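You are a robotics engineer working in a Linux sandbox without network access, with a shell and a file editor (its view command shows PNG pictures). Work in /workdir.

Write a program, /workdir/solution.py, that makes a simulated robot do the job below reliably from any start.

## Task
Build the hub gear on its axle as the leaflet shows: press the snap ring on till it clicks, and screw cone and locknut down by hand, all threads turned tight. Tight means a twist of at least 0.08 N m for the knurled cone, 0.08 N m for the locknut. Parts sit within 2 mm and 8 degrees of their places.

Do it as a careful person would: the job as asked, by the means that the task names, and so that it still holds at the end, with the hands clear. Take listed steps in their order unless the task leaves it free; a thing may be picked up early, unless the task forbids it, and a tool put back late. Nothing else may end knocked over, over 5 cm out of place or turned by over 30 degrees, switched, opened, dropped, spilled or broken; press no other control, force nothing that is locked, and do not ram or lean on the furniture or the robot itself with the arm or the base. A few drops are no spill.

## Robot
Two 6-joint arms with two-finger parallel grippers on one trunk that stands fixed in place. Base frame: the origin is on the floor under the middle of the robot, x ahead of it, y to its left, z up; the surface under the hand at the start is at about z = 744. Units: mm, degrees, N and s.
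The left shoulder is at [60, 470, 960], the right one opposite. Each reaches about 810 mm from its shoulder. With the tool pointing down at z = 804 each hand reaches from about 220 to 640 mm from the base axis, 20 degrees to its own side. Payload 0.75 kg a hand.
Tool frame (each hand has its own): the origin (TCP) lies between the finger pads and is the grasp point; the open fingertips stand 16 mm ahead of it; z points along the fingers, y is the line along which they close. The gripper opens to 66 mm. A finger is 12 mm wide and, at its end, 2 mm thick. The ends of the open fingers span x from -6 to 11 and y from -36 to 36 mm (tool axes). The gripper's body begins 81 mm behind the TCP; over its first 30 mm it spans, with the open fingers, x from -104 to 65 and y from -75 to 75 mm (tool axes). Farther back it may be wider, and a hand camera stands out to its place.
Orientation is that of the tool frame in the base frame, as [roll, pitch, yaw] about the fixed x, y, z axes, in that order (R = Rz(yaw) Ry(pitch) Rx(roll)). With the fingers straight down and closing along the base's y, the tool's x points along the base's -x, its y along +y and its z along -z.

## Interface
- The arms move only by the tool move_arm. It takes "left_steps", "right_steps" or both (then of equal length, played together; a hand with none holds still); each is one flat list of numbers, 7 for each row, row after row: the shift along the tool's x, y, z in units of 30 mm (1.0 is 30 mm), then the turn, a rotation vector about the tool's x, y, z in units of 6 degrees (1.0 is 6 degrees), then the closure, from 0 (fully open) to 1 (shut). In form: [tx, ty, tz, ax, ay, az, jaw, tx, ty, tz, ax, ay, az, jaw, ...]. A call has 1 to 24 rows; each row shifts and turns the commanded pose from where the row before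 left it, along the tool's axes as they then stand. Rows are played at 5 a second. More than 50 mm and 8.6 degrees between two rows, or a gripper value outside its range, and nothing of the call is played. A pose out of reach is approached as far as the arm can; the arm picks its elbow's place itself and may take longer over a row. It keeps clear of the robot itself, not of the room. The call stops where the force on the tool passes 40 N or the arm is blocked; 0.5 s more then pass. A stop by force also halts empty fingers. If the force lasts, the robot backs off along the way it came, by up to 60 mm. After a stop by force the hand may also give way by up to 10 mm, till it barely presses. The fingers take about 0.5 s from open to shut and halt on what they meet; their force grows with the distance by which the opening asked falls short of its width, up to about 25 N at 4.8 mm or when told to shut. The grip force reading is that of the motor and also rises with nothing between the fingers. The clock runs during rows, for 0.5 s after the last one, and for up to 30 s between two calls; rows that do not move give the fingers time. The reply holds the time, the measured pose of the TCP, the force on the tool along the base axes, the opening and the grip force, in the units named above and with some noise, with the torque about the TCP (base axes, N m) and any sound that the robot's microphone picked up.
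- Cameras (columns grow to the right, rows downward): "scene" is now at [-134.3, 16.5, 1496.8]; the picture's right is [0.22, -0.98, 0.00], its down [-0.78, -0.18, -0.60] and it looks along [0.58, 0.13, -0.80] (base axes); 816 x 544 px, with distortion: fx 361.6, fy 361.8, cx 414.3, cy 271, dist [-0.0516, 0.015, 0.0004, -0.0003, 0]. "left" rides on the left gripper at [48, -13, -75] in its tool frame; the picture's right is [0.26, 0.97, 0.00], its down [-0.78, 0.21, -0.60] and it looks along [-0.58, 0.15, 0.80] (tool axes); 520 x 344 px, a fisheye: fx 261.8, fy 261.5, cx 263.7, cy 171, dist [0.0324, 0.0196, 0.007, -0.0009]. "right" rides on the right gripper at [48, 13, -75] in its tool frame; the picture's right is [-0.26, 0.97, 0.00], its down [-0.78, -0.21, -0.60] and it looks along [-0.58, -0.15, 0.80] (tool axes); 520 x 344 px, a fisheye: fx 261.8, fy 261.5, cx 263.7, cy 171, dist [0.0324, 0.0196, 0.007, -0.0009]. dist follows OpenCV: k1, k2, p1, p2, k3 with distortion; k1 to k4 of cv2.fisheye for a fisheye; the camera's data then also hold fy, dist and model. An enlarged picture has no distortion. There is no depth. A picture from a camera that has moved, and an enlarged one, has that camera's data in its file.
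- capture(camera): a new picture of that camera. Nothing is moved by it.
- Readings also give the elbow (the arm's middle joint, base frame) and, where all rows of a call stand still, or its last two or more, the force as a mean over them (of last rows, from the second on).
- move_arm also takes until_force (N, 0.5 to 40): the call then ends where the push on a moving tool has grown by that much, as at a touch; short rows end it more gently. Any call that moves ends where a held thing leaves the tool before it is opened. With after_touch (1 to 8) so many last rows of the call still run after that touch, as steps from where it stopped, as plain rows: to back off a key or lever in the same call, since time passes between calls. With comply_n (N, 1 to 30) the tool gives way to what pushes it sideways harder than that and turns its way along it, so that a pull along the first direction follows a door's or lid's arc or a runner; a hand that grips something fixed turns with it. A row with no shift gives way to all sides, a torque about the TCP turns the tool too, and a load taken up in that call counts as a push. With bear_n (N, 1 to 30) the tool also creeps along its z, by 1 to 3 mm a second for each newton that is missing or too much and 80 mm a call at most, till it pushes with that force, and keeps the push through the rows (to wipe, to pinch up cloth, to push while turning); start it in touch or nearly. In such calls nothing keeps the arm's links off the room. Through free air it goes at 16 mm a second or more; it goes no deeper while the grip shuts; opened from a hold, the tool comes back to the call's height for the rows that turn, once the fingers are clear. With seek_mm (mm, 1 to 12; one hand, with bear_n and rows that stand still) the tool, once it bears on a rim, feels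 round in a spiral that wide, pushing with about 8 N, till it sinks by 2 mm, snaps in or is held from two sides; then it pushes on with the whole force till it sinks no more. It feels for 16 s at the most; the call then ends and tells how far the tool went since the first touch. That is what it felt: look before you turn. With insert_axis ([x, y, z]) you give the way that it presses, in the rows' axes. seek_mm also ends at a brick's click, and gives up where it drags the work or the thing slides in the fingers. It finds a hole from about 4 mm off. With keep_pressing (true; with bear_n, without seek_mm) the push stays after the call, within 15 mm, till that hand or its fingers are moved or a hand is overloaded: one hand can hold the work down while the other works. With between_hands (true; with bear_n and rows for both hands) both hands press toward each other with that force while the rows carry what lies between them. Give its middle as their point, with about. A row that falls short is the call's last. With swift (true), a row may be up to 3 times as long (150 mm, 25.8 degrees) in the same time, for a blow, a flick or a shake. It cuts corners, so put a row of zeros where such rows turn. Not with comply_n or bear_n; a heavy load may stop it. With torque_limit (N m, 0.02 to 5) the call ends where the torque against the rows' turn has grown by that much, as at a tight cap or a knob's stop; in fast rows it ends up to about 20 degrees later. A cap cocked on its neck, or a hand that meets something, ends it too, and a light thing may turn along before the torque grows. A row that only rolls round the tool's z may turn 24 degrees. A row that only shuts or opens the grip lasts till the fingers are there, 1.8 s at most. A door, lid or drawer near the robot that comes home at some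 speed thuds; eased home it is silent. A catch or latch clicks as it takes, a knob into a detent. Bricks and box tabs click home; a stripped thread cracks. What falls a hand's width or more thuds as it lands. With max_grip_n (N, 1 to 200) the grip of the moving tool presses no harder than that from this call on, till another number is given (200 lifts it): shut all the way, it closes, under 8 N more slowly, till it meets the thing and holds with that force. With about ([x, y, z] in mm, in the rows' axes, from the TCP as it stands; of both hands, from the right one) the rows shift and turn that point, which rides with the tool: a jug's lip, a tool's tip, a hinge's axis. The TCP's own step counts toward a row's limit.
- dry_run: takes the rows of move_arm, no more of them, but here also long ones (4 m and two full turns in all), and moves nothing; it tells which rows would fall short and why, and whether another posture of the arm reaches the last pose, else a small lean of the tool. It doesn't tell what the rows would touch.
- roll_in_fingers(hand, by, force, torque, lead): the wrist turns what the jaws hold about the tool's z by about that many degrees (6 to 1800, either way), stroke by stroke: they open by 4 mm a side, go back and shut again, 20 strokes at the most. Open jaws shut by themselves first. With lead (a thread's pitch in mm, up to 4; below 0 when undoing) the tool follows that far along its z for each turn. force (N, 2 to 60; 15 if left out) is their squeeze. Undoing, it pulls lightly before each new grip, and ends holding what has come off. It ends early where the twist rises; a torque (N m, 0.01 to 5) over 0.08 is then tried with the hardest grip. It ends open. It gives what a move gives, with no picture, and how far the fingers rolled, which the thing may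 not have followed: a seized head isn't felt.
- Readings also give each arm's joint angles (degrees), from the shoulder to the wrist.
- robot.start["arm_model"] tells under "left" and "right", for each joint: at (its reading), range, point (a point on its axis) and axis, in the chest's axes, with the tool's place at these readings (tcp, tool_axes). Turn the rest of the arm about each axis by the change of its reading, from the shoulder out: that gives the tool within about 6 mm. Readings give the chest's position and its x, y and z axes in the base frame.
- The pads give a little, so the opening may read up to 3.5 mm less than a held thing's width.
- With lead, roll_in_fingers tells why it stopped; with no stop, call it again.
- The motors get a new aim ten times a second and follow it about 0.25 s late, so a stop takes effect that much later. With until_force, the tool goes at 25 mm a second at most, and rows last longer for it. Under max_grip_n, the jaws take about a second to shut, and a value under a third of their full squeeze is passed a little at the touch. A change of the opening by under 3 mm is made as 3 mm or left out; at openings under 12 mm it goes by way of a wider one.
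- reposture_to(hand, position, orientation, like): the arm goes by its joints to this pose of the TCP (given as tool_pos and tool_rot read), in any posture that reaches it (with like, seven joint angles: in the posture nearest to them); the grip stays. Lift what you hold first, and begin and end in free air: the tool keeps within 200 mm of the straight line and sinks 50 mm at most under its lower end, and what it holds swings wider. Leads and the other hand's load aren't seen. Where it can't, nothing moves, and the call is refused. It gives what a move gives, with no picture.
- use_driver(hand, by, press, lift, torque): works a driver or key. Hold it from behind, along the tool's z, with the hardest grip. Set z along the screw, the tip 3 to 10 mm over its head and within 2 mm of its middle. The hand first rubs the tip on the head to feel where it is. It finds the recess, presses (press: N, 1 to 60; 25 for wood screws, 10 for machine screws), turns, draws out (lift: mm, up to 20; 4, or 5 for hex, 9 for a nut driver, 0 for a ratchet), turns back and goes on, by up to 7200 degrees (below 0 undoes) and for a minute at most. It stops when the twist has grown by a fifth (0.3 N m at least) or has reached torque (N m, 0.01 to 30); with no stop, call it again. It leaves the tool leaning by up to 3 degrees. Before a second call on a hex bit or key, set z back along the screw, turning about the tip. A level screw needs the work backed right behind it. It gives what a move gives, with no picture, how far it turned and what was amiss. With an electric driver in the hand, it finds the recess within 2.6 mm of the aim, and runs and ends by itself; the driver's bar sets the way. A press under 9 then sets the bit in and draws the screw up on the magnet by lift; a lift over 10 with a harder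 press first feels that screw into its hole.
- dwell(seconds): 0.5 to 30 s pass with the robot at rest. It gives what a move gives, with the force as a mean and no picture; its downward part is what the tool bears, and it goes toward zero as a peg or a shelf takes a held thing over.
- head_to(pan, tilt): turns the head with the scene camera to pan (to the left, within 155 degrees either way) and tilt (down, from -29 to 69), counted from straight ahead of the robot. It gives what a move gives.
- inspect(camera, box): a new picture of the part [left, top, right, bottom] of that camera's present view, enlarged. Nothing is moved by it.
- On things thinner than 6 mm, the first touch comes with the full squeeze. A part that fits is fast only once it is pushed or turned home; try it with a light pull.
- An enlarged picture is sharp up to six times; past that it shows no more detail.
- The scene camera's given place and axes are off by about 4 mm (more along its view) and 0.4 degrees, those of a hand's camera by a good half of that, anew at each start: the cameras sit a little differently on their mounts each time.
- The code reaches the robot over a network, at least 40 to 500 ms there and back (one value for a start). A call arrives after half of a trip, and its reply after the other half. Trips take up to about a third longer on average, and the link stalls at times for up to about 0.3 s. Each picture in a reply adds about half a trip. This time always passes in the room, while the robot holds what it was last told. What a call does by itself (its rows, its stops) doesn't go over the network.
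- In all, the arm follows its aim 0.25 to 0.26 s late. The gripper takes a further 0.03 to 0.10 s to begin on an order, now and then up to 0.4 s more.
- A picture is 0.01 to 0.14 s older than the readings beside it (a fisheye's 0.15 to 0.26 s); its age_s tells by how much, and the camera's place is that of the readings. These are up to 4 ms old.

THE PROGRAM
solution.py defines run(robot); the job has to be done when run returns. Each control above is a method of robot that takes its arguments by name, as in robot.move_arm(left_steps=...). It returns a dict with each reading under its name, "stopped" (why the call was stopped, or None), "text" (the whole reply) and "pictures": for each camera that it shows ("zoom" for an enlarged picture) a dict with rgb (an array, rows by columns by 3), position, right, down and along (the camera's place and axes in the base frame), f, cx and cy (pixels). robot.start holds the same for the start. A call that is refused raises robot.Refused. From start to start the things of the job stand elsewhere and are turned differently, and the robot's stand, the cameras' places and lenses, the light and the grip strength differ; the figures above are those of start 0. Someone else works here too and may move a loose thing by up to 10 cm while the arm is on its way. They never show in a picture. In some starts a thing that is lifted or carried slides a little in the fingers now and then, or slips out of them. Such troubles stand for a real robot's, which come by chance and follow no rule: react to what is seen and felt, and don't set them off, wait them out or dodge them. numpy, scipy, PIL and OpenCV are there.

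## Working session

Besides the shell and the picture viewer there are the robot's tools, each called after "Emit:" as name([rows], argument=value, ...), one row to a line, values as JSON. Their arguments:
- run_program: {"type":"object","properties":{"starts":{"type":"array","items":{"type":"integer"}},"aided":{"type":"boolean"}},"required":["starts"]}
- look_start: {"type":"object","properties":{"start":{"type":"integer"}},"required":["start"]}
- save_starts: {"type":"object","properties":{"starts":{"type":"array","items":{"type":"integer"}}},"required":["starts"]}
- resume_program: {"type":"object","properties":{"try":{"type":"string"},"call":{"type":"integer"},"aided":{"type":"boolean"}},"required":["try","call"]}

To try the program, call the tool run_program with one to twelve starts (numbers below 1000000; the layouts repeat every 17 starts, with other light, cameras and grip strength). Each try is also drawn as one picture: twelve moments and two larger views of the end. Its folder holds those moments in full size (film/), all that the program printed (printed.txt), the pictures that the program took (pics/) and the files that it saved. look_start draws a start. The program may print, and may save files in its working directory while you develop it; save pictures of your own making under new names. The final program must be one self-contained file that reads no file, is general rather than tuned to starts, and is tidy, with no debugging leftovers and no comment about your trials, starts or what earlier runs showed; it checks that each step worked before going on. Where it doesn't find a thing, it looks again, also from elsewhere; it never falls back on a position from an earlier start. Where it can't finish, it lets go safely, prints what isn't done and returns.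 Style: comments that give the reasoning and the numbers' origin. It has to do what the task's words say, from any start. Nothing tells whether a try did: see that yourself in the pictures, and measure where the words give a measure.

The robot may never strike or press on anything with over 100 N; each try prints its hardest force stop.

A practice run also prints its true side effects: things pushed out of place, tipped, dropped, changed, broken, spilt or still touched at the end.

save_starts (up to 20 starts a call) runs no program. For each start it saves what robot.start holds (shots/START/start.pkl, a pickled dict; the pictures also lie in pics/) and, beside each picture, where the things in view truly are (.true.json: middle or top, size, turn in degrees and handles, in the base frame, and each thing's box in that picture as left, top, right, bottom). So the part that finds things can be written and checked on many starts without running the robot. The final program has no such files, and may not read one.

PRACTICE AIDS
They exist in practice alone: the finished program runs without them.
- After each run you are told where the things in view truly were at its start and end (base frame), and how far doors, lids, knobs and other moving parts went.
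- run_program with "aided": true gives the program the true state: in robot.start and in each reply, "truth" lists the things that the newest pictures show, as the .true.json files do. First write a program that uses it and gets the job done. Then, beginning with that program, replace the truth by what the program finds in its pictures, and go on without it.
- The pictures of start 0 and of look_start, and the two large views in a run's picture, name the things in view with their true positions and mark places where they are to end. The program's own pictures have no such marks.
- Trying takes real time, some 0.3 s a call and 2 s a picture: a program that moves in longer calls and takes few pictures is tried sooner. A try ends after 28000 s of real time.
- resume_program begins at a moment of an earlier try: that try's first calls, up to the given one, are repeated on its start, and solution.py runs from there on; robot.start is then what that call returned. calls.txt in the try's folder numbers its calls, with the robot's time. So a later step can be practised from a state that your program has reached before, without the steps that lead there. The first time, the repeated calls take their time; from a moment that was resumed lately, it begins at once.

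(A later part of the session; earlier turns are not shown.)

```bash
cd /workdir; grep -n -i -B12 -A6 "trouble" runs/057_start73/log.txt | cut -c1-220 | head -200
```

```text
360-    held ball cage score 0.88 w 29.6 [-0.01  0.02 -0.07  0.01 -0.36 -0.02]
361-    check ball cage score 0.86 [ 2.07  1.78  3.34  2.49 -2.25 -0.27]
362-    check ball cage score 0.87 [ 2.42  1.78  3.99  3.17 -4.51 -0.4 ]
363-NOT SEATED ball cage
364-== checkpoint 13_954 call 954
365-  choose ball cage direct 5.0 pick 2.0 seat 2.8 lean 6
366-    loose ball cage score 0.84 lean 6 [-0.41  0.27 -0.02] [487.48 -74.28 824.31]
367-  pick ball cage right cost 5.0 b 54 tilt 8 turn 0 lift 3.0 slope 0
368-    approach [0.5 0.5 0.9] [ 0.4 -0.1  1.1] [0.4 0.4 0.1] [0.3 0.2 0.8] elbow 65 [0.01 0.14 1.  ] 0.8
369-    shut: miss [0.1  0.4  0.81] 
370-    shut: width 28.3 of 30.7
371-    held ball cage score 0.21 w 15.6 [ 1.56 -0.07  3.89  0.63 -9.06  5.03]
372:Trouble: the ball cage does not lie in the hand as it should.
373-== checkpoint t_966 call 966
374-STOPPED stopped in row 3 (right hand): the force on the tool passed its limit at 40 N (the readings are from after the stop); the commanded pose is now the measured one time_s: 1413.7
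375-left_tool_pos: [301.9, 428.9, 1013.5]
376-left_tool_rot: [-179.3, 1.3, 179.0]
377-left_ft_force: [0.2, 0.5, 0.2]
378-left_torque: [0.01, 0.03, 0.01]
379-left_gripper_width: 64.4
380-left_finger_force: 0.1
381-left_joint angles: [9.3, -21.7, 0.0, 120.8, 0.5, 79.6, 8.1]
382-left_elbow: [5.1, 478.9, 1261.0]
383-right_t
384:Trouble: the right arm was stopped: stopped in row 3 (right hand): the force on the tool passed its limit at 40 N (the readings are from after the stop); the commanded pose is now the measured one.
385-== checkpoint t_971 call 971
386-STOPPED stopped in row 4 (right hand): the force on the tool passed its limit at 40 N (the readings are from after the stop); the commanded pose is now the measured one time_s: 1430.3
387-left_tool_pos: [301.4, 429.1, 1013.5]
388-left_tool_rot: [-179.4, 1.3, 179.0]
389-left_ft_force: [1.2, -0.5, 0.9]
390-left_torque: [0.06, 0.07, 0.01]
391-left_gripper_width: 64.4
392-left_finger_force: 0.1
393-left_joint angles: [9.3, -21.8, 0.0, 120.9, 0.5, 79.6, 8.1]
394-left_elbow: [5.1, 478.9, 1261.0]
395-right_
396:Trouble: the right arm was stopped: stopped in row 4 (right hand): the force on the tool passed its limit at 40 N (the readings are from after the stop); the commanded pose is now the measured one.
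397-== checkpoint t_976 call 976
398-STOPPED stopped in row 7 (right hand): the force on the tool passed its limit at 46 N (the readings are from after the stop); the commanded pose is now the measured one time_s: 1447.6
399-left_tool_pos: [301.3, 429.0, 1013.8]
400-left_tool_rot: [-179.3, 1.3, 179.0]
401-left_ft_force: [1.2, 0.8, 1.0]
402-left_torque: [0.0, 0.04, -0.03]
403-left_gripper_width: 64.4
404-left_finger_force: 0.1
405-left_joint angles: [9.2, -21.8, 0.0, 120.9, 0.5, 79.6, 8.1]
406-left_elbow: [4.0, 479.0, 1261.1]
407-right_t
408:Trouble: the right arm was stopped: stopped in row 7 (right hand): the force on the tool passed its limit at 46 N (the readings are from after the stop); the commanded pose is now the measured one.
409-== checkpoint t_981 call 981
410-STOPPED stopped in row 4 (right hand): the held thing left the tool; the commanded pose is now the measured one time_s: 1464.8
411-left_tool_pos: [301.1, 429.1, 1013.6]
412-left_tool_rot: [-179.3, 1.3, 179.0]
413-left_ft_force: [1.2, -0.5, -0.3]
414-left_torque: [0.04, 0.05, -0.01]
415-left_gripper_width: 64.4
416-left_finger_force: 0.0
417-left_joint angles: [9.2, -21.9, 0.0, 120.9, 0.5, 79.6, 8.1]
418-left_elbow: [4.0, 479.0, 1261.1]
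419-righ
420:Trouble: the right arm was stopped: stopped in row 4 (right hand): the held thing left the tool; the commanded pose is now the measured one.
421-== checkpoint t_986 call 986
422-   lost ['ball cage']
423-   examine [485.82 -75.67 824.34] [('ball cage', 623, np.float64(0.72), 15, array([485., -78., 831.]))]
424-   missing []
425-  choose ball cage direct 4.6 pick 1.5 seat 2.8 lean 15
426-    loose ball cage score 0.87 lean 14 [-0.15 -0.1   0.92] [484.22 -77.9  828.92]
```

```bash
cd /workdir; sed -n 285,372p runs/057_start73/log.txt | cut -c1-220; sed -n 420,490p runs/057_start73/log.txt | cut -c1-200; ls runs/057_start73/dbg | wc -l
```

```text
    sink 12:0.0 8:-1.4 3:-0.3 -1:0.5 -2:1.8 [-0.54 -0.54]
    attempt 0: above -0.7 lift 0.0 mouth 13
    held ball ring score 0.83 w 57.4 [-0.04  0.01  0.03 -0.15 -0.18 -0.11]
    check ball ring score 0.83 [-0.23 -0.55  1.15  0.14  0.03  0.  ]
== checkpoint 13_748 call 748
  choose ball cage direct 6.2 pick 1.8 seat 2.7 lean 1
    loose ball cage score 0.94 lean 0 [ 0.48 -0.83 -1.87] [386.99  90.17 749.84]
  pick ball cage right cost 7.2 b 204 tilt -22 turn 0 lift 3.0 slope 0
    approach [1.1 1.7 0.9] [-0.5 -0.7 -0.5] [ 0.1 -0.2  0.1] [-0.   0.9 -0.5] elbow 51 [0.13 0.14 1.  ] 0.6
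    shut: miss [-0.79  0.4  -0.49] 
    shut: width 29.6 of 30.7
    held ball cage score 0.95 w 29.6 [-0.21  0.17 -0.13 -0.08  0.07 -0.03]
    held ball cage score 0.84 w 29.6 [ 0.05  0.04 -0.2  -0.42 -0.33 -0.18]
    built ball ring score 0.79 [   0.32   -0.84   -0.93    0.26   -0.2  -108.02]
    approach [-1.3 -0.  -1. ] [ 0.   0.  -1.4] [ 0.9 -0.4  1.1] [-0.3  0.5  0.2] elbow 75 [0.06 0.07 1.  ] 0.8
    sink 1:0.0 -0:1.3 -2:2.5 -3:3.9 [1.07 0.52]
    attempt 0: above 1.1 lift 3.0 mouth 5
    held ball cage score 0.83 w 29.6 [-0.08  0.01  0.04  0.06 -0.34 -0.01]
    built ball ring score 0.87 [   0.05   -0.59   -1.52    0.33   -0.22 -108.02]
    approach [-1.5  1.  -2. ] [-0.5  0.3 -0.1] [ 0.3  0.4 -0.1] [-0.1 -1.   0.7] elbow 75 [0.06 0.07 1.  ] 0.9
    sink 2:0.0 -0:1.9 -2:3.7 [ 2.36 -0.3 ]
    attempt 1: above 1.5 lift 3.0 mouth 5
    held ball cage score 0.84 w 29.6 [-0.04 -0.02  0.06  0.16 -0.15  0.08]
    built ball ring score 0.86 [   0.07   -0.4    -1.38    0.25   -0.29 -108.02]
    redo [-1.8  0.4 -1.3] [-2.9  0.6 -3.2] [-2.5  1.  -3.2]
    approach [ 0.4 -0.1  0. ] [0.1 0.4 0.2] [-0.1 -0.2  0.3] [0.4 0.2 0.6] elbow 75 [0.06 0.07 1.  ] 0.7
    sink 2:0.0 -0:1.3 -2:2.4 -3:3.8 [1.74 1.88]
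    attempt 2: above 1.0 lift 3.0 mouth 5
    held ball cage score 0.85 w 29.6 [-0.01 -0.01  0.    0.07 -0.12  0.06]
    built ball ring score 0.84 [   0.21   -0.44   -1.44    0.19   -0.23 -108.02]
    approach [-0.3  0.9  0.1] [0.1 1.1 0.3] [ 0.5 -0.1 -0.4] [-0.2 -1.2  0.2] elbow 75 [0.06 0.07 1.  ] 0.7
    sink 1:0.0 -0:1.6 -2:3.2 -3:4.6 [1.34 0.02]
    attempt 3: above 1.3 lift 3.0 mouth 5
    held ball cage score 0.85 w 29.6 [-0.01  0.   -0.01 -0.03 -0.09  0.  ]
    built ball ring score 0.85 [   0.07   -0.59   -1.4     0.23   -0.27 -108.02]
    redo [-0.5  0.9  0.5] [0.3 1.1 0.9] [ 0.3 -1.6  0.7]
    approach [ 1.3  0.2 -0.7] [0.7 0.8 0.4] [-0.5 -0.8  0.8] [ 0.3 -0.7  0.3] elbow 75 [0.06 0.07 1.  ] 0.5
    sink 1:0.0 -0:1.7 -2:3.4 -4:5.0 [2.99 0.21]
    attempt 4: above 1.4 lift 3.0 mouth 5
    held ball cage score 0.85 w 29.6 [ 0.02  0.01 -0.02  0.09  0.28  0.06]
    built ball ring score 0.88 [   0.04   -0.56   -1.46    0.1    -0.21 -108.02]
    approach [-0.9 -0.3 -0.4] [0.1 0.2 0. ] [0.9 0.3 0.6] [0.7 0.1 0.3] elbow 74 [0.06 0.07 1.  ] 0.4
    sink 1:0.0 -0:1.5 -2:3.0 -3:4.4 -5:5.7 [2.03 2.31]
    attempt 5: above 1.0 lift 3.0 mouth 5
    held ball cage score 0.85 w 29.6 [-0.02 -0.02  0.03 -0.03 -0.2   0.01]
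    built ball ring score 0.82 [   0.11   -0.45   -1.56    0.19   -0.27 -108.03]
    approach [-0.7 -0.5 -0.3] [0.6 0.1 0.1] [0.2 0.4 0.5] [0.5 1.  0.6] elbow 75 [0.06 0.07 1.  ] 0.4
    sink 2:0.0 -0:1.8 -2:3.2 -4:4.6 -5:5.9 [0.87 1.43]
    attempt 6: above 1.1 lift 3.0 mouth 5
    held ball cage score 0.86 w 29.6 [ 0.    0.   -0.01 -0.01 -0.01  0.01]
    built ball ring score 0.85 [   0.3    -0.43   -1.49    0.24   -0.26 -108.03]
    approach [ 0.2 -0.9 -0.6] [-0.3 -0.4  0.5] [-0.   0.4 -0.3] [-0.4  0.8  0.4] elbow 75 [0.06 0.07 1.  ] 0.6
    sink 1:0.0 -0:1.4 -2:2.7 -3:4.0 -4:5.3 [1.48 2.98]
    attempt 7: above 1.0 lift 3.0 mouth 5
    held ball cage score 0.86 w 29.6 [-0.01 -0.    0.01 -0.    0.    0.02]
    built ball ring score 0.82 [  -0.03   -0.45   -1.24    0.2    -0.21 -108.03]
    redo [-1.1  0.1 -1.7] [-0.5  0.4 -0.4] [1.5 0.6 1.7]
    approach [ 0.6  0.4 -1.3] [0.8 0.6 1.2] [-0.3 -0.1 -0.1] [ 0.1 -0.5  0.9] elbow 76 [0.06 0.07 1.  ] 0.7
    sink 2:0.0 -0:1.2 -1:2.3 -3:3.5 -4:5.0 -5:6.4 -6:7.3 [1.69 0.99]
    attempt 8: above 0.9 lift 3.0 mouth 5
    held ball cage score 0.85 w 29.6 [ 0.    0.   -0.01  0.02  0.02  0.03]
    built ball ring score 0.83 [  -0.04   -0.46   -1.31    0.2    -0.25 -108.03]
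    approach [-1.2 -1.3  0.6] [ 0.  -0.4 -0.7] [-0.   0.6  0.7] [0.6 0.8 0.2] elbow 75 [0.06 0.07 1.  ] 0.6
    sink 1:0.0 -0:1.4 -2:2.7 -3:3.9 -4:4.9 -5:5.9 [2.74 2.03]
    attempt 9: above 0.7 lift 3.0 mouth 5
    held ball cage score 0.85 w 29.6 [-0.   -0.01  0.04  0.11  0.15  0.07]
    built ball ring score 0.83 [   0.11   -0.42   -1.43    0.27   -0.25 -108.03]
    approach [-0.6  1.4 -0.7] [0.5 0.9 0.1] [0.  0.4 0.6] [-0.5 -0.9  0.9] elbow 75 [0.06 0.07 1.  ] 0.8
    sink 2:0.0 -0:1.5 -2:2.9 -3:4.1 -4:5.3 -6:6.5 -7:7.4 [2.06 2.32]
    attempt 10: above 0.8 lift 3.0 mouth 5
    held ball cage score 0.85 w 29.6 [ 0.    0.01 -0.03 -0.08 -0.1  -0.02]
    built ball ring score 0.85 [   0.14   -0.54   -1.45    0.2    -0.29 -108.03]
    approach [-0.1 -1.2 -1. ] [ 1.1 -0.6  2.1] [-0.2 -0.1  0.2] [0.6 0.7 0.3] elbow 75 [0.06 0.07 1.  ] 0.6
    sink 1:0.0 -0:1.5 -2:3.1 -3:4.7 -5:6.2 -6:7.5 [1.81 0.51]
    attempt 11: above 1.3 lift 3.0 mouth 5
    held ball cage score 0.88 w 29.6 [-0.01  0.02 -0.07  0.01 -0.36 -0.02]
    check ball cage score 0.86 [ 2.07  1.78  3.34  2.49 -2.25 -0.27]
    check ball cage score 0.87 [ 2.42  1.78  3.99  3.17 -4.51 -0.4 ]
NOT SEATED ball cage
== checkpoint 13_954 call 954
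  choose ball cage direct 5.0 pick 2.0 seat 2.8 lean 6
    loose ball cage score 0.84 lean 6 [-0.41  0.27 -0.02] [487.48 -74.28 824.31]
  pick ball cage right cost 5.0 b 54 tilt 8 turn 0 lift 3.0 slope 0
    approach [0.5 0.5 0.9] [ 0.4 -0.1  1.1] [0.4 0.4 0.1] [0.3 0.2 0.8] elbow 65 [0.01 0.14 1.  ] 0.8
    shut: miss [0.1  0.4  0.81] 
    shut: width 28.3 of 30.7
    held ball cage score 0.21 w 15.6 [ 1.56 -0.07  3.89  0.63 -9.06  5.03]
Trouble: the ball cage does not lie in the hand as it should.
Trouble: the right arm was stopped: stopped in row 4 (right hand): the held thing left the tool; the commanded pose is now the measured one.
== checkpoint t_986 call 986
   lost ['ball cage']
   examine [485.82 -75.67 824.34] [('ball cage', 623, np.float64(0.72), 15, array([485., -78., 831.]))]
   missing []
  choose ball cage direct 4.6 pick 1.5 seat 2.8 lean 15
    loose ball cage score 0.87 lean 14 [-0.15 -0.1   0.92] [484.22 -77.9  828.92]
  pick ball cage right cost 4.6 b 132 tilt -16 turn 72 lift 3.0 slope 0
    approach [ 0.3 -0.5  0.5] [-0.2  0.3 -0.2] [-0.4  1.  -0.4] [0.  0.5 0.1] elbow 45 [-0.05  0.14  1.  ] 0.8
    shut: miss [-0.31  0.4   0.06] 
    shut: width 29.6 of 30.7
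    held ball cage score 0.79 w 29.6 [ 1.32 -0.23 -0.58  7.64  3.42  2.6 ]
    held ball cage score 0.78 w 29.6 [-0.03 -0.19 -0.22  3.06 -0.98  0.92]
    built ball ring score 0.75 [   2.15   -3.72    0.4     0.      0.21 -108.04]
    approach [-1.1  1.3 -0.5] [-0.5  0.2  0.3] [ 0.2  0.5 -0.6] [2.6 0.2 6.1] elbow 53 [0.   0.14 1.  ] 0.9
    sink 7:0.0 [1.6  2.01]
    attempt 0: above 7.1 lift 3.0 mouth 5
    held ball cage score 0.81 w 29.6 [-0.03 -0.05  0.09  0.44 -0.19  0.07]
    built ball ring score 0.77 [   2.13   -2.97   -0.43   -0.07    0.23 -108.04]
    redo [-1.3  0.  -1.1] [-2.4  0.2 -3.2] [-1.2  0.3  0.2]
    approach [-0.9  2.  -2.2] [-1.7 -1.2 -2.1] [-1.1 -0.4  0.5] [ 1.1 -0.2  0.7] elbow 53 [-0.01  0.14  1.  ] 1.0
    sink 2:0.0 -0:0.9 [1.06 0.79]
    attempt 1: above 0.6 lift 3.0 mouth 5
    held ball cage score 0.81 w 29.6 [ 0.11  0.02 -0.15  0.33  0.08  0.11]
    built ball ring score 0.78 [  -0.23   -0.27   -1.22    0.18   -0.31 -108.03]
    approach [0.7 0.2 0.6] [-0.   0.1  0.1] [-0.4 -0.1 -0.4] [0.7 0.1 3.2] elbow 53 [-0.   -0.07  1.  ] 0.9
    sink 4:0.0 -0:4.2 [1.79 1.89]
    attempt 2: above 3.9 lift 3.0 mouth 5
    held ball cage score 0.80 w 29.6 [ 0.06  0.03 -0.12  0.06  0.11  0.03]
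    built ball ring score 0.81 [  -0.31   -0.57   -0.28   -0.11    0.22 -108.03]
    approach [ 1.4 -0.1  0.4] [-0.2  0.3 -0.5] [-0.4  0.3  0.5] [ 0.8 -0.   2.4] elbow 53 [0.   0.07 1.  ] 0.9
    sink 3:0.0 -0:3.5 -1:4.3 [1.34 1.65]
    attempt 3: above 3.0 lift 3.0 mouth 5
    held ball cage score 0.80 w 29.6 [-0.08 -0.02  0.08 -0.03 -0.18 -0.07]
    built ball ring score 0.83 [  -0.2    -0.58   -0.35   -0.1     0.18 -108.03]
    redo [-0.4  0.1  1.6] [-0.2  0.9 -0.4] [0.7 1.6 0.2]
    approach [-0.4 -0.1  1. ] [0.4 0.1 0.8] [0.8 0.5 0.4] [0.8 0.6 2.3] elbow 54 [0.   0.07 1.  ] 0.9
    sink 3:0.0 -0:3.5 -3:5.7 [2.71 1.82]
    attempt 4: above 2.8 lift 3.0 mouth 5
    held ball cage score 0.80 w 29.6 [-0.11 -0.03  0.17 -0.1  -0.26 -0.11]
    built ball ring score 0.82 [  -0.28   -0.5    -0.37   -0.15    0.17 -108.04]
    approach [ 0.3 -0.  -1.8] [-0.   0.  -0.2] [0.2 0.2 1.2] [0.8 0.8 2. ] elbow 53 [-0.01 -0.07  1.  ] 1.0
    sink 3:0.0 -0:3.0 -3:5.8 [0.84 3.73]
    attempt 5: above 2.5 lift 3.0 mouth 5
    held ball cage score 0.81 w 29.6 [-0.1  -0.05  0.21 -0.17 -0.01 -0.11]
    built ball ring score 0.83 [  -0.22   -0.61   -0.37   -0.05    0.22 -108.04]
    approach [0.5 1.1 2.4] [-0.2  0.6 -0.2] [-0.5  0.4  0. ] [ 0.6 -1.4 -0.2] elbow 54 [0.   0.07 1.  ] 0.9
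    sink 1:0.0 -0:0.7 [ 1.52 -1.01]
    attempt 6: above 0.4 lift 3.0 mouth 5
    held ball cage score 0.81 w 29.6 [ 0.1   0.06 -0.23  0.16 -0.04  0.04]
    built ball ring score 0.81 [  -0.03   -0.81   -1.27    0.3    -0.27 -108.03]
    approach [ 0.2 -0.2 -0. ] [1.1 0.4 0.8] [ 0.3 -0.4  0.2] [ 1.2 -0.   3. ] elbow 54 [0.   0.07 1.  ] 0.7
    sink 4:0.0 -0:4.2 -2:5.7 [3.34 3.41]
    attempt 7: above 3.5 lift 3.0 mouth 5
    held ball cage score 0.79 w 29.6 [-0.13 -0.06  0.25 -0.04  0.   -0.06]
    built ball ring score 0.82 [  -0.15   -0.57   -0.24   -0.15    0.17 -108.03]
    approach [ 0.  -0.2  1.2] [-0.   0.  -0.3] [0.1 0.6 0.9] [1.3 0.6 1.8] elbow 54 [-0.01  0.07  1.  ] 0.7
    sink 3:0.0 -0:2.8 -3:5.2 -5:7.4 [0.94 2.68]
    attempt 8: above 2.0 lift 3.0 mouth 5
    held ball cage score 0.80 w 29.6 [ 0.05  0.04 -0.14  0.04  0.04 -0.01]
    built ball ring score 0.81 [   0.03   -0.65   -0.36   -0.11    0.24 -108.04]
    approach [ 0.6  1.9 -1.4] [1.4 2.4 1.5] [0.1 0.9 0.8] [ 0.5 -0.3  0.7] elbow 53 [-0.01  0.07  1.  ] 0.8
    sink 2:0.0 -0:0.9 [ 2.32 -0.19]
    attempt 9: above 0.6 lift 3.0 mouth 5
    held ball cage score 0.80 w 29.6 [ 0.18  0.02 -0.18  0.31  0.28  0.2 ]
    built ball ring score 0.82 [   0.23   -0.63   -1.34    0.18   -0.29 -108.02]
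    approach [ 0.5 -1.1  0.1] [ 1.1 -0.7  0.6] [-0.2 -0.2  0.3] [ 0.6 -0.2  3.3] elbow 53 [-0.01  0.07  1.  ] 0.7
    sink 4:0.0 -0:4.3 -3:7.5 [0.94 3.03]
    attempt 10: above 4.0 lift 3.0 mouth 5
    held ball cage score 0.78 w 29.6 [-0.05 -0.02  0.07 -0.01 -0.13 -0.04]
    built ball ring score 0.81 [  -0.2    -0.59   -0.23   -0.08    0.24 -108.02]
271
```

```bash
cd /workdir; cat src/80_handling.py; cat src/75_planning.py
```

```text
# ---------------------------------------------------------------------------------------------
# Picking parts up and putting them in their places. Each arm keeps an error of its own of some
# tenths of a mm, so the hand that does a job measures both the part and the place with its camera.
# ---------------------------------------------------------------------------------------------

class Fitter(Planner):
    def sight(self, arm, part, T, margin):
        """A close-up of a part at T, with what may hide it."""
        kind = part.kind
        middle = kind.middle(T)
        view = arm.look(middle, math.hypot(kind.radius, kind.height / 2) + margin)
        if view is None:
            raise Trouble(f"the {kind.name} is out of the camera's view")
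        hiders = self.bench.hiders(view, middle, kind.radius, self.bench.family(part))
        return view, hiders + ([arm.fingers(0.1)] if part is arm.part else arm.hiders(0.8))

    def see_loose(self, arm, part):
        kind, floor = part.kind, self.bench.axle[2, 3]
        view, hiders = self.sight(arm, part, part.T, 14)
        standing = lean_of(part.T) < 30 and part.T[2, 3] < floor + 16
        if standing:
            T = locate(view, kind, part.T[:3, 3], self.bench.axle, hiders, 8, 3)
            prior = spread(3, 0.2 if kind in SLIM else 3, 6, 0.7 + lean_of(T) / 10)
            T = by_lugs(view, kind, refine([(view, hiders)], kind.shape, T, prior, reaches=(6, 4, 3, 2)).T, hiders)
        else:
            T = lock_on(view, kind.shape, twists(kind, part.T, 4), 2, hiders, spread(1, 1.5, 3, 0.7))
        score = agreement(view, kind.shape, T, hiders)
        if kind is PIN and lean_of(T) > 75:
            score, T = lying_pin([(view, hiders)], kind.middle(part.T), [kind.middle(part.T)[2] - kind.radius], 12)
            T = T if T[:3, 2] @ part.T[:3, 2] > 0 else T @ pose([0, 0, kind.height], ON_HEAD)
        elif score < 0.62:
            _, merit, other = locate_fallen([(view, hiders)], kind, kind.middle(part.T), [kind.lowest(part.T)], 10,
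                                            lambda T: lean_of(T) > 15 or not (standing and kind in SLIM))
            T, score = (other, merit) if merit > score + 0.05 else (T, score)
        show('far ' + kind.name, view, [(kind.shape, T, hiders)], f'{score:.2f}')  #dbg
        print(f'    loose {kind.name} score {score:.2f} lean {lean_of(T):.0f}', pose_step(T, part.T)[:3], T[:3, 3])  #dbg
        dump('loose', arm, view, kind, T, hiders, self.bench.axle[2, 3])  #dbg
        if score < 0.42:
            self.forget(part, f"the {kind.name} is not where it was")
        part.T = T

    def see_held(self, arm):
        """Measure how the part lies in the fingers; it may have slid."""
        view, hiders = self.sight(arm, arm.part, arm.tool @ arm.held, 6)
        kind, expected = arm.part.kind, arm.tool @ arm.held  # the look has brought fresh readings
        if arm.width < 3:
            raise Trouble(f"the {kind.name} has slipped out of the hand")
        T = lock_on(view, kind.shape, twists(kind, expected, 3), 1.5, hiders, spread(1, 1.2, 4, 0.6))
        # The flat ends of a pawl tend to square up to the pads.
        pads, line, ends = apply(arm.tool, PADS), arm.tool[:3, 1], expected[:3, 0]
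        starts = [expected] + [turned(expected, np.cross(ends, line) / (ends @ line) / DEG, pads)] * bool(
            kind is PAWL_KIND and 0.8 < abs(ends @ line) < 0.995)
        # Between the pads it can sink and swing about the line along which they close.
        swung = [turned(guess, angle * line, pads)
                 for start in starts for guess in twists(kind, start, 8, 1.2) for angle in (0, -5, 5, -10, 10)]
        T = likeliest(view, kind.shape, T, [lock_on(view, kind.shape, [shifted(guess, -sunk * UP) for guess in swung], 2.5,
                                                    hiders, spread(1.5, 2.5, 4, 1.2)) for sunk in (0, 3, 6, 9)], hiders)
        score = agreement(view, kind.shape, T, hiders)
        show('held ' + kind.name, view, [(kind.shape, T, hiders)], f'{score:.2f}')  #dbg
        print(f'    held {kind.name} score {score:.2f} w {arm.width}', pose_step(inverse(arm.tool) @ T, arm.held))  #dbg
        dump('held', arm, view, kind, T, hiders, expected[2, 3])  #dbg
        if score < 0.3:
            raise Trouble(f"the {kind.name} does not lie in the hand as it should")
        arm.held = inverse(arm.tool) @ T

    def see_stand(self, arm):
        axle = self.bench.axle
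        view = arm.look(apply(axle, [[x, y, 0] for x, y in rectangle(32, 32)] + [[0, 0, AXLE_TOP]]), 4)
        if view is None:
            return axle
        hiders = [(p.kind.shape, p.T, 0.7) for p in self.bench.known() if p.built] + arm.hiders(1.5)
        T = lock_on(view, AXLE, [axle], 4, hiders, spread(1, 0.22, 0.3, 0.6))
        show('stand', view, [(AXLE, T, hiders)], f'{agreement(view, AXLE, T, hiders):.2f}')  #dbg
        print(f'    stand {agreement(view, AXLE, T, hiders):.2f} n {len(matches(view, AXLE, T, hiders)[0])}', pose_step(T, axle))  #dbg
        return T if agreement(view, AXLE, T, hiders) > 0.45 else axle

    def see_built(self, arm, part, turns=True):
        """Measure a part that sits on the axle, with all that it bears: it has some play there and
        may have turned. A far turn is believed only if it fits clearly better, and none at all
        without `turns`."""
        kind, shape = part.kind, Shape()
        for member in self.bench.family(part):
            shape.add(member.kind.shape, inverse(part.T) @ member.T)
        view, hiders = self.sight(arm, part, part.T, 4)
        expected = pose(self.seat_pose(part.seat)[:3, 3], rot_z(yaw_of(part.T)))
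        prior = spread(1, 0.3, 3 if turns else 0.1, 0.5)
        T, other = (lock_on(view, shape, twists(kind, expected, span, step), 3, hiders, prior, expected)
                    for span, step in ((8 * turns, 1), (90 * turns, 1.3)))
        if evidence(view, shape, other, hiders) > evidence(view, shape, T, hiders) + 20:
            T = other
        score = agreement(view, shape, T, hiders)  #dbg
        dump('built', arm, view, kind, T, hiders, expected[2, 3])  #dbg
        show('built ' + kind.name, view, [(shape, T, hiders)], f'{score:.2f}')  #dbg
        print(f'    built {kind.name} score {score:.2f}', pose_step(T, self.seat_pose(part.seat)))  #dbg
        self.bench.move(part, T)
        return T

    def see_host(self, arm, seat):
        if not seat.mouth:
            return self.bench.axle
        if seat.host is None:
            return self.see_stand(arm)
        # A held ball ring hides all that would show how the gear ring is turned.
        return self.see_built(arm, seat.host, arm.part.kind is not BALL_RING)

    def see_over(self, arm, part, T, span, twist=9):
        """The pose of a part that is expected at T or up to a span higher, or None if it is not seen."""
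        kind = part.kind
        view, hiders = self.sight(arm, part, shifted(T, span / 2 * UP), 3 + span / 2)
        guesses = [shifted(guess, height * UP) for guess in twists(kind, T, twist) for height in np.arange(0, span + 1, 2)]
        seen = lock_on(view, kind.shape, guesses, 3, hiders, spread(0.7, 2, 4, 3), T)
        score = agreement(view, kind.shape, seen, hiders)
        show('check ' + kind.name, view, [(kind.shape, seen, hiders)], f'{score:.2f}')  #dbg
        print(f'    check {kind.name} score {score:.2f}', pose_step(seen, T))  #dbg
        dump('check', arm, view, kind, seen, hiders, T[2, 3])  #dbg
        # Seen from above, an empty hole looks somewhat like a pin's end.
        return seen if score > (0.62 if kind is PIN else 0.45) else None

    def way_in(self, arm, goal, width):
        """The line along which the hand, with what it holds, best comes down to a pose."""
        lines, costs = zip(*arm.slants(goal))
        steps = np.array([[height * line for height in (7, 14, RUN_UP)] for line in lines])
        clear = self.bench.clearance(apply(goal, arm.outline(width)) + steps[:, :, None]).min(1)
        return lines[np.argmin(costs + 6 / np.clip(clear, 0.1, 6))]

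    def hover(self, plan):
        """Go over a part with the fingers as far out of the camera's way as there is room for."""
        kind = plan.part.kind
        T = shifted(plan.tool, max(RUN_UP, kind.height - kind.tip + 20) * UP)
        widths = np.linspace(OPENING, opening_for(plan.grip.width), 8)
        self.take(plan.arm)
        self.travel(plan.arm, T, max(widths, key=lambda w: min(self.bench.clearance(apply(T, hand_points(w))), 7)))

    def grasp(self, plan):
        """Come down over a part with open fingers and shut them on it. For a part that lies flat on
        the mat, they go on till they touch that."""
        arm, part, width = plan.arm, plan.part, plan.grip.width
        grounded = apply(plan.tool, hand_points(width))[:, 2].min() < self.bench.axle[2, 3] + 0.5
        allowed = 2.5 if grounded else min(1.8, (part.kind.height - part.kind.tip) / 3)
        for leniency in (1, 1, 1.3, 1.6):
            arm.opening = opening_for(width)
            arm.approach(plan.tool, PADS, self.way_in(arm, plan.tool, arm.opening), 1.5 * grounded)
            miss = apply(arm.tool, PADS) - apply(plan.tool, PADS)
            print('    shut: miss', miss, 'grounded' * bool(grounded))  #dbg
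            if norm(miss[:2]) < 2 * leniency and -3 * leniency < miss[2] < allowed * leniency:
                arm.send([], 0, rest=1)
                break
            arm.go([arm.q] + arm.line(shifted(plan.tool, RUN_UP * UP), arm.tool, 6))
        print(f'    shut: width {arm.width} of {width}')  #dbg
        # The pads give, so the opening reads about 1 mm less than the part is wide.
        if abs(arm.width + 1 - width) > 2:
            arm.go([arm.q], opening_for(width), rest=3)
            arm.rise(30)
            raise Trouble(f"the fingers did not get hold of the {part.kind.name}")
        arm.held = inverse(arm.tool) @ part.T
        arm.held[1, 3] -= apply(arm.held, [*plan.grip.point, part.kind.tip])[1]

    def pick(self, plan):
        """Take a loose part. The close look may call for another grip, and that for another look.
        Returns the plan as it was carried out, or None if the part lies so otherwise that it fails."""
        part, kind = plan.part, plan.part.kind
        for firmness in (1, 2, 4, 8):
            self.hover(plan)
            before, tool = plan, plan.tool
            self.see_loose(plan.arm, part)
            # A round part's yaw is arbitrary, so the grips are compared by where they put the hand.
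            turn = unlikeness(part.T @ grip_poses(kind), tool)
            other = np.array([0.6 * (arm is not plan.arm) + np.minimum(25 * turn, 0.6) for arm in self.arms])
            plan = self.match(part, self.bench.grip_costs(self.arms, part, part.T)[0] + firmness * other, plan.seat)
            if plan.cost > before.cost + 4 + firmness:
                return None
            change = pose_step(plan.tool, tool)
            if plan.arm is before.arm and norm(change[3:]) < 25 and norm(change[:3]) < 10:
                break
        else:
            return None
        print(f'  pick {kind.name} {plan.arm.side} cost {plan.cost:.1f} b {plan.grip.bearing:.0f} tilt {plan.tilt} turn {plan.turn} lift {plan.lift:.1f} slope {plan.grip.slope}')  #dbg
        self.grasp(plan)
        plan.arm.part, part.T = part, None
        plan.arm.rise(25, rest=2)
        self.see_held(plan.arm)
        plan.grip = kind.grips[kind.grips.index(plan.grip) % 2] if plan.grip.slope else plan.grip
        return plan

    def aim(self, plan, host=None):
        """The tool pose that has the held part in its seat. One that has tipped far in the fingers
        can only be set down on the mat, as it hangs."""
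        kind, seat, askew = plan.part.kind, plan.seat, plan.hold @ plan.arm.held
        T = (self.seat_pose(seat) if host is None else host @ seat.local) @ pose(rotation=rot_z(plan.turn))
        if lean_of(askew) > 14 and seat.mouth:
            raise Trouble(f"the {kind.name} has tipped in the fingers")
        spun = T @ pose(rotation=rot_z(yaw_of(askew)))
        if not seat.mouth:
            T = settled(kind, (T @ askew if lean_of(askew) > 14 else spun)[:3, :3], kind.middle(T), kind.lowest(T))
        elif kind.turn < 10:
            T = spun
        return T @ inverse(plan.arm.held)

    def sink(self, arm, goal, point, lag, beyond):
        """Go straight down to a pose, aiming so far beyond it. The soft arm pushes with about 1.3 N for
        each mm that it falls behind, so it gives up at a lag. Returns by how much it misses the pose."""
        miss = apply(arm.tool, point) - apply(goal, point)
        height = miss[2]
        trace = []  #dbg
        while True:
            trace.append((height, miss[2] - height))  #dbg
            step = min(lag - max(miss[2] - height, 0), max(miss[2] + 0.3, height + beyond), 4.5)
            if step < 1:
                print('    sink', *[f'{h:.0f}:{l:.1f}' for h, l in trace], miss[:2])  #dbg
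                return miss
            arm.shift(-step * UP)
            height, miss = height - step, apply(arm.tool, point) - apply(goal, point)

    def insert(self, plan):
        """Bring the held part into its seat; where it lands on the rim, look again and try again.
        Returns the pose of the seat."""
        arm, seat, name = plan.arm, plan.seat, plan.part.kind.name
        lift = plan.lift * bool(seat.mouth)  # on the mat, the fingers may as well touch
        # Parts that go beside the axle first come down a little farther from it.
        away = (self.seat_pose(seat) - self.bench.axle)[:3, 3] * [1, 1, 0]
        away = 4 * unit(away) * (10 < norm(away) < 25)
        self.travel(arm, shifted(self.aim(plan), (seat.mouth + RUN_UP) * UP + away))
        # If two tries at the place as it is seen miss, the next ones go round it.
        for attempt, aside in enumerate([0 * UP] * 2 + [polar(r, 144 * k + 40 * r) for r in (0.8, 1.5) for k in range(5)]):
            self.see_held(arm)
            host = self.see_host(arm, seat)
            goal, point, leeway = self.aim(plan, host), arm.held[:3, 3], attempt / 8
            entry = shifted(goal, max(seat.mouth, lift + 1) * UP)
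            off = arm.approach(shifted(entry, aside), point, self.way_in(arm, entry, arm.width), 1.0)
            # So far off, a push would only bear on the rim and shove the host about.
            lag = 0 if seat.mouth and off > 1.4 + leeway else 4.5 + attempt // 4 * 1.5
            miss = self.sink(arm, shifted(goal, lift * UP), point, lag, 0 if lift else 2.5)
            print(f'    attempt {attempt}: above {miss[2]:.1f} lift {lift:.1f} mouth {seat.mouth:.0f}')  #dbg
            if not seat.mouth and miss[2] < 3 + plan.lift + attempt:
                return host @ seat.local
            # A part that is let go before it has entered has to hang right over its place.
            guided = miss[2] + lift < seat.mouth - 2.2
            if seat.mouth and miss[2] < 1.6 + leeway and (guided or norm(miss[:2]) < 0.8 + leeway):
                # If it has met a rim, it may have been pushed up through the fingers instead.
                self.see_held(arm)
                if (arm.tool @ arm.held)[2, 3] < apply(arm.tool, point)[2] + 1.5:
                    return host @ seat.local
            arm.go([arm.q] + arm.line(shifted(goal, (seat.mouth + RUN_UP) * UP), arm.tool, 6), rest=2)
        raise Trouble(f"the {name} does not go into its place")

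    def let_go(self, arm, width):
        """Take the push off, open a little and rise."""
        arm.go([arm.q], rest=0)
        arm.send([], opening_for(width, 3), rest=1)
        arm.part = None
        arm.rise(30, rest=2)

    def sits(self, T, place):
        """The tolerance is 2 mm; sideways, the play of the part's host adds to it, and nothing can sit
        too low. A part that leans by more than the pictures' error has caught on a rim."""
        return norm((T - place)[:2, 3]) < 2.6 and -3 < (T - place)[2, 3] < 1.9 and lean_of(T) < 3.6

    def put(self, plan):
        """Set the held part down and see whether it sits. One that does not stays a loose part."""
        arm, part, seat = plan.arm, plan.part, plan.seat
        place = self.insert(plan)
        T = arm.tool @ arm.held
        R = rot_z(yaw_of(T)) if seat.mouth or lean_of(T) < 18 else T[:3, :3]
        part.T = pose(place[:3, 3], R) if seat.mouth else settled(part.kind, R, part.kind.middle(T), self.bench.axle[2, 3])
        self.let_go(arm, plan.grip.width)
        if not seat.mouth:
            return
        for again in range(2):
            arm = again and self.visit(part.kind.middle(part.T), 140, [arm.camera[:3, 3]]) or arm
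            seen = self.see_over(arm, part, shifted(part.T, -2 * UP), min(seat.mouth, 8) + 2)
            if seen is not None and self.sits(seen, place):
                part.T, part.seat = pose(place[:3, 3], rot_z(yaw_of(seen))), seat
                if seat.local[:2, 3].any():
                    self.see_built(arm, seat.host)  # a push beside the axle may have turned it
                return
        print('NOT SEATED', part.kind.name)  #dbg
        part.T = seen
        if seen is None:
            raise Trouble(f"the {part.kind.name} is not seen in its place")


# ---------------------------------------------------------------------------------------------
# Choosing which hand takes which part, and how.
# ---------------------------------------------------------------------------------------------

RELAY = 3.0  # the cost of laying a part down on its way, to take it anew


class Seat:
    """Where a part belongs: its pose in the frame of its host (None: the axle), the height over
    that at which it meets something to slide onto, and from how high it may be let go."""

    def __init__(self, host, local, mouth=0.0, drop=0.0):
        self.host, self.local, self.mouth, self.drop = host, local, mouth, drop
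        self.costs = self.lifts = None


class Plan:
    def __init__(self, cost, arm, part, grip, tilt, seat=None, turn=0.0, lift=0.0):
        self.cost, self.arm, self.part, self.grip, self.tilt = cost, arm, part, grip, tilt
        self.seat, self.turn, self.lift = seat, turn, lift

    @property
    def hold(self):
        return grip_pose(self.part.kind, self.grip, self.tilt)

    @property
    def tool(self):
        return self.part.T @ self.hold


class Planner(Cell):
    def seat_pose(self, seat):
        return (self.bench.axle if seat.host is None else seat.host.T) @ seat.local

    def rate_seat(self, part, seat):
        lifts = np.linspace(0, seat.drop, math.ceil(seat.drop / 1.5) + 1)
        seat.costs, seat.lifts = self.bench.grip_costs(self.arms, part, self.seat_pose(seat), seat.mouth + RUN_UP,
                                                       lifts, 3, 2.5 if seat.mouth else 1)
        if part.kind is PAWL_KIND:
            seat.costs[:, 6:] = seat.costs[:, [0, 1, 0, 1]]
            seat.costs[:, 2 if seat.mouth else 10:] = np.inf
        return seat.costs.min()

    def match(self, part, costs, seat):
        """The best way to take a part, whose grips have these costs, straight to a seat."""
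        kind, best = part.kind, Plan(np.inf, None, part, None, None)
        for turn in range(0, 360, kind.turn):
            shift = round(turn / 360 * len(kind.grips))
            total = costs + np.roll(seat.costs, -shift, 1)
            a, g, t = np.unravel_index(total.argmin(), total.shape)
            if total[a, g, t] < best.cost:
                best = Plan(total[a, g, t], self.arms[a], part, kind.grips[g], TILTS[t], seat, turn,
                            seat.lifts[(g + shift) % len(kind.grips), t])
        return best

    def stopovers(self, part, arms, toppled=False):
        """A few roomy places on the mat that these arms reach well, as seats. A toppled part may
        also be laid on its side there, to face a way from which it can be stood up, or be stood
        up not quite: it rights itself from half of the lean at which it would fall."""
        def badness(spot):
            return 40 / min(spot[1], 30) + sum(max(norm((spot[0] - SHOULDERS[a.side])[:2]) - 470, 0) / 40 for a in arms)

        kind, chosen = part.kind, []
        for point, _ in sorted(self.bench.free_spots(part), key=badness):
            if len(chosen) < 3 + 2 * toppled and all(norm(point - other) > 30 + 20 * toppled for other in chosen):
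                chosen.append(point)
        attitudes = [rot_z(yaw) for yaw in range(0, kind.turn, 30 if kind is PAWL_KIND else 360 if kind is SNAP_RING else 60)]
        if toppled and kind is PAWL_KIND:
            attitudes += [R @ rot([lean, 0, 0]) for R in attitudes for lean in (-10, 10)]
        attitudes += [rot_z(yaw) @ R for R in kind.falls if toppled and R is not ON_HEAD for yaw in range(0, 360, 45)]
        # To turn the driver over, the hand leans so far that it has to let go 10 mm over the mat.
        seats = [Seat(None, inverse(self.bench.axle) @ settled(kind, R, point, point[2] + 10 * (kind is DRIVER and R[2, 2] < 0.9)),
                      drop=2.0) for point in chosen for R in attitudes]
        return [seat for seat in seats if self.rate_seat(part, seat) < np.inf]

    def relay(self, part, costs, seat):
        """The first move of the easiest way to a seat over up to three stopovers, with the cost of all of it."""
        ends = [self.arms[c.min((1, 2)).argmin()] for c in (costs, seat.costs)]
        stops, onward = self.stopovers(part, ends, lean_of(part.T) > 45), copy(seat)
        for _ in range(3):
            rests = [self.match(part, stop.costs, onward).cost for stop in stops]
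            onward.costs = np.min([seat.costs] + [stop.costs + rest for stop, rest in zip(stops, rests)], 0)
        firsts = [self.match(part, costs, stop) for stop in stops]
        return min([(np.inf, None)] + [(first.cost + rest, first) for first, rest in zip(firsts, rests)], key=lambda f: f[0])

    def make_room(self, part):
        """The move that takes away a neighbour which keeps the hands from a part, or None."""
        others = [p for p in self.bench.known(part) if not p.built]
        for other in sorted(others, key=lambda p: norm((p.T - part.T)[:3, 3]) - p.kind.radius)[:4]:
            place, other.T = other.T, None
            helps = self.bench.grip_costs(self.arms, part, part.T)[0].min() < np.inf
            other.T = place
            costs = self.bench.grip_costs(self.arms, other, place)[0]
            if helps and costs.min() < np.inf:
                stops = self.stopovers(other, [self.arms[costs.min((1, 2)).argmin()]])
                plans = [self.match(other, costs, stop) for stop in stops]
                if plans:
                    return min(plans, key=lambda plan: plan.cost)
        return None

    def choose(self, parts, seats):
        """The next move: the easiest one of the best pairing of parts and seats. Where no one grip
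        suits both ends, the move goes to a stopover on the mat."""
        picks = {part: self.bench.grip_costs(self.arms, part, part.T)[0] for part in parts}
        plans = {(part, seat): self.match(part, picks[part], seat) for part in parts for seat in seats}

        def cost(pair):
            # A part that lies on the hub is in the way of the others, so it goes first.
            urgent = pair[0].T[2, 3] > TABLE + 25
            return min(plans[pair].cost, picks[pair[0]].min() + pair[1].costs.min() + RELAY, 100) - 50 * urgent

        pairings = [list(zip(order, others)) for order in permutations(parts) for others in permutations(seats)]
        part, seat = min(min(pairings, key=lambda pairs: sum(map(cost, pairs))), key=cost)
        best = plans[part, seat]
        print('  choose', part.kind.name, f'direct {best.cost:.1f} pick {picks[part].min():.1f} seat {seat.costs.min():.1f} lean {lean_of(part.T):.0f}')  #dbg
        if picks[part].min() == np.inf:
            best = self.make_room(part) or best
        elif picks[part].min() + seat.costs.min() + RELAY < best.cost:
            total, first = self.relay(part, picks[part], seat)
            best = first if total < best.cost else best
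        if best.cost == np.inf:
            self.forget(part, f"no hand can take the {part.kind.name} to its place")
        return best
```

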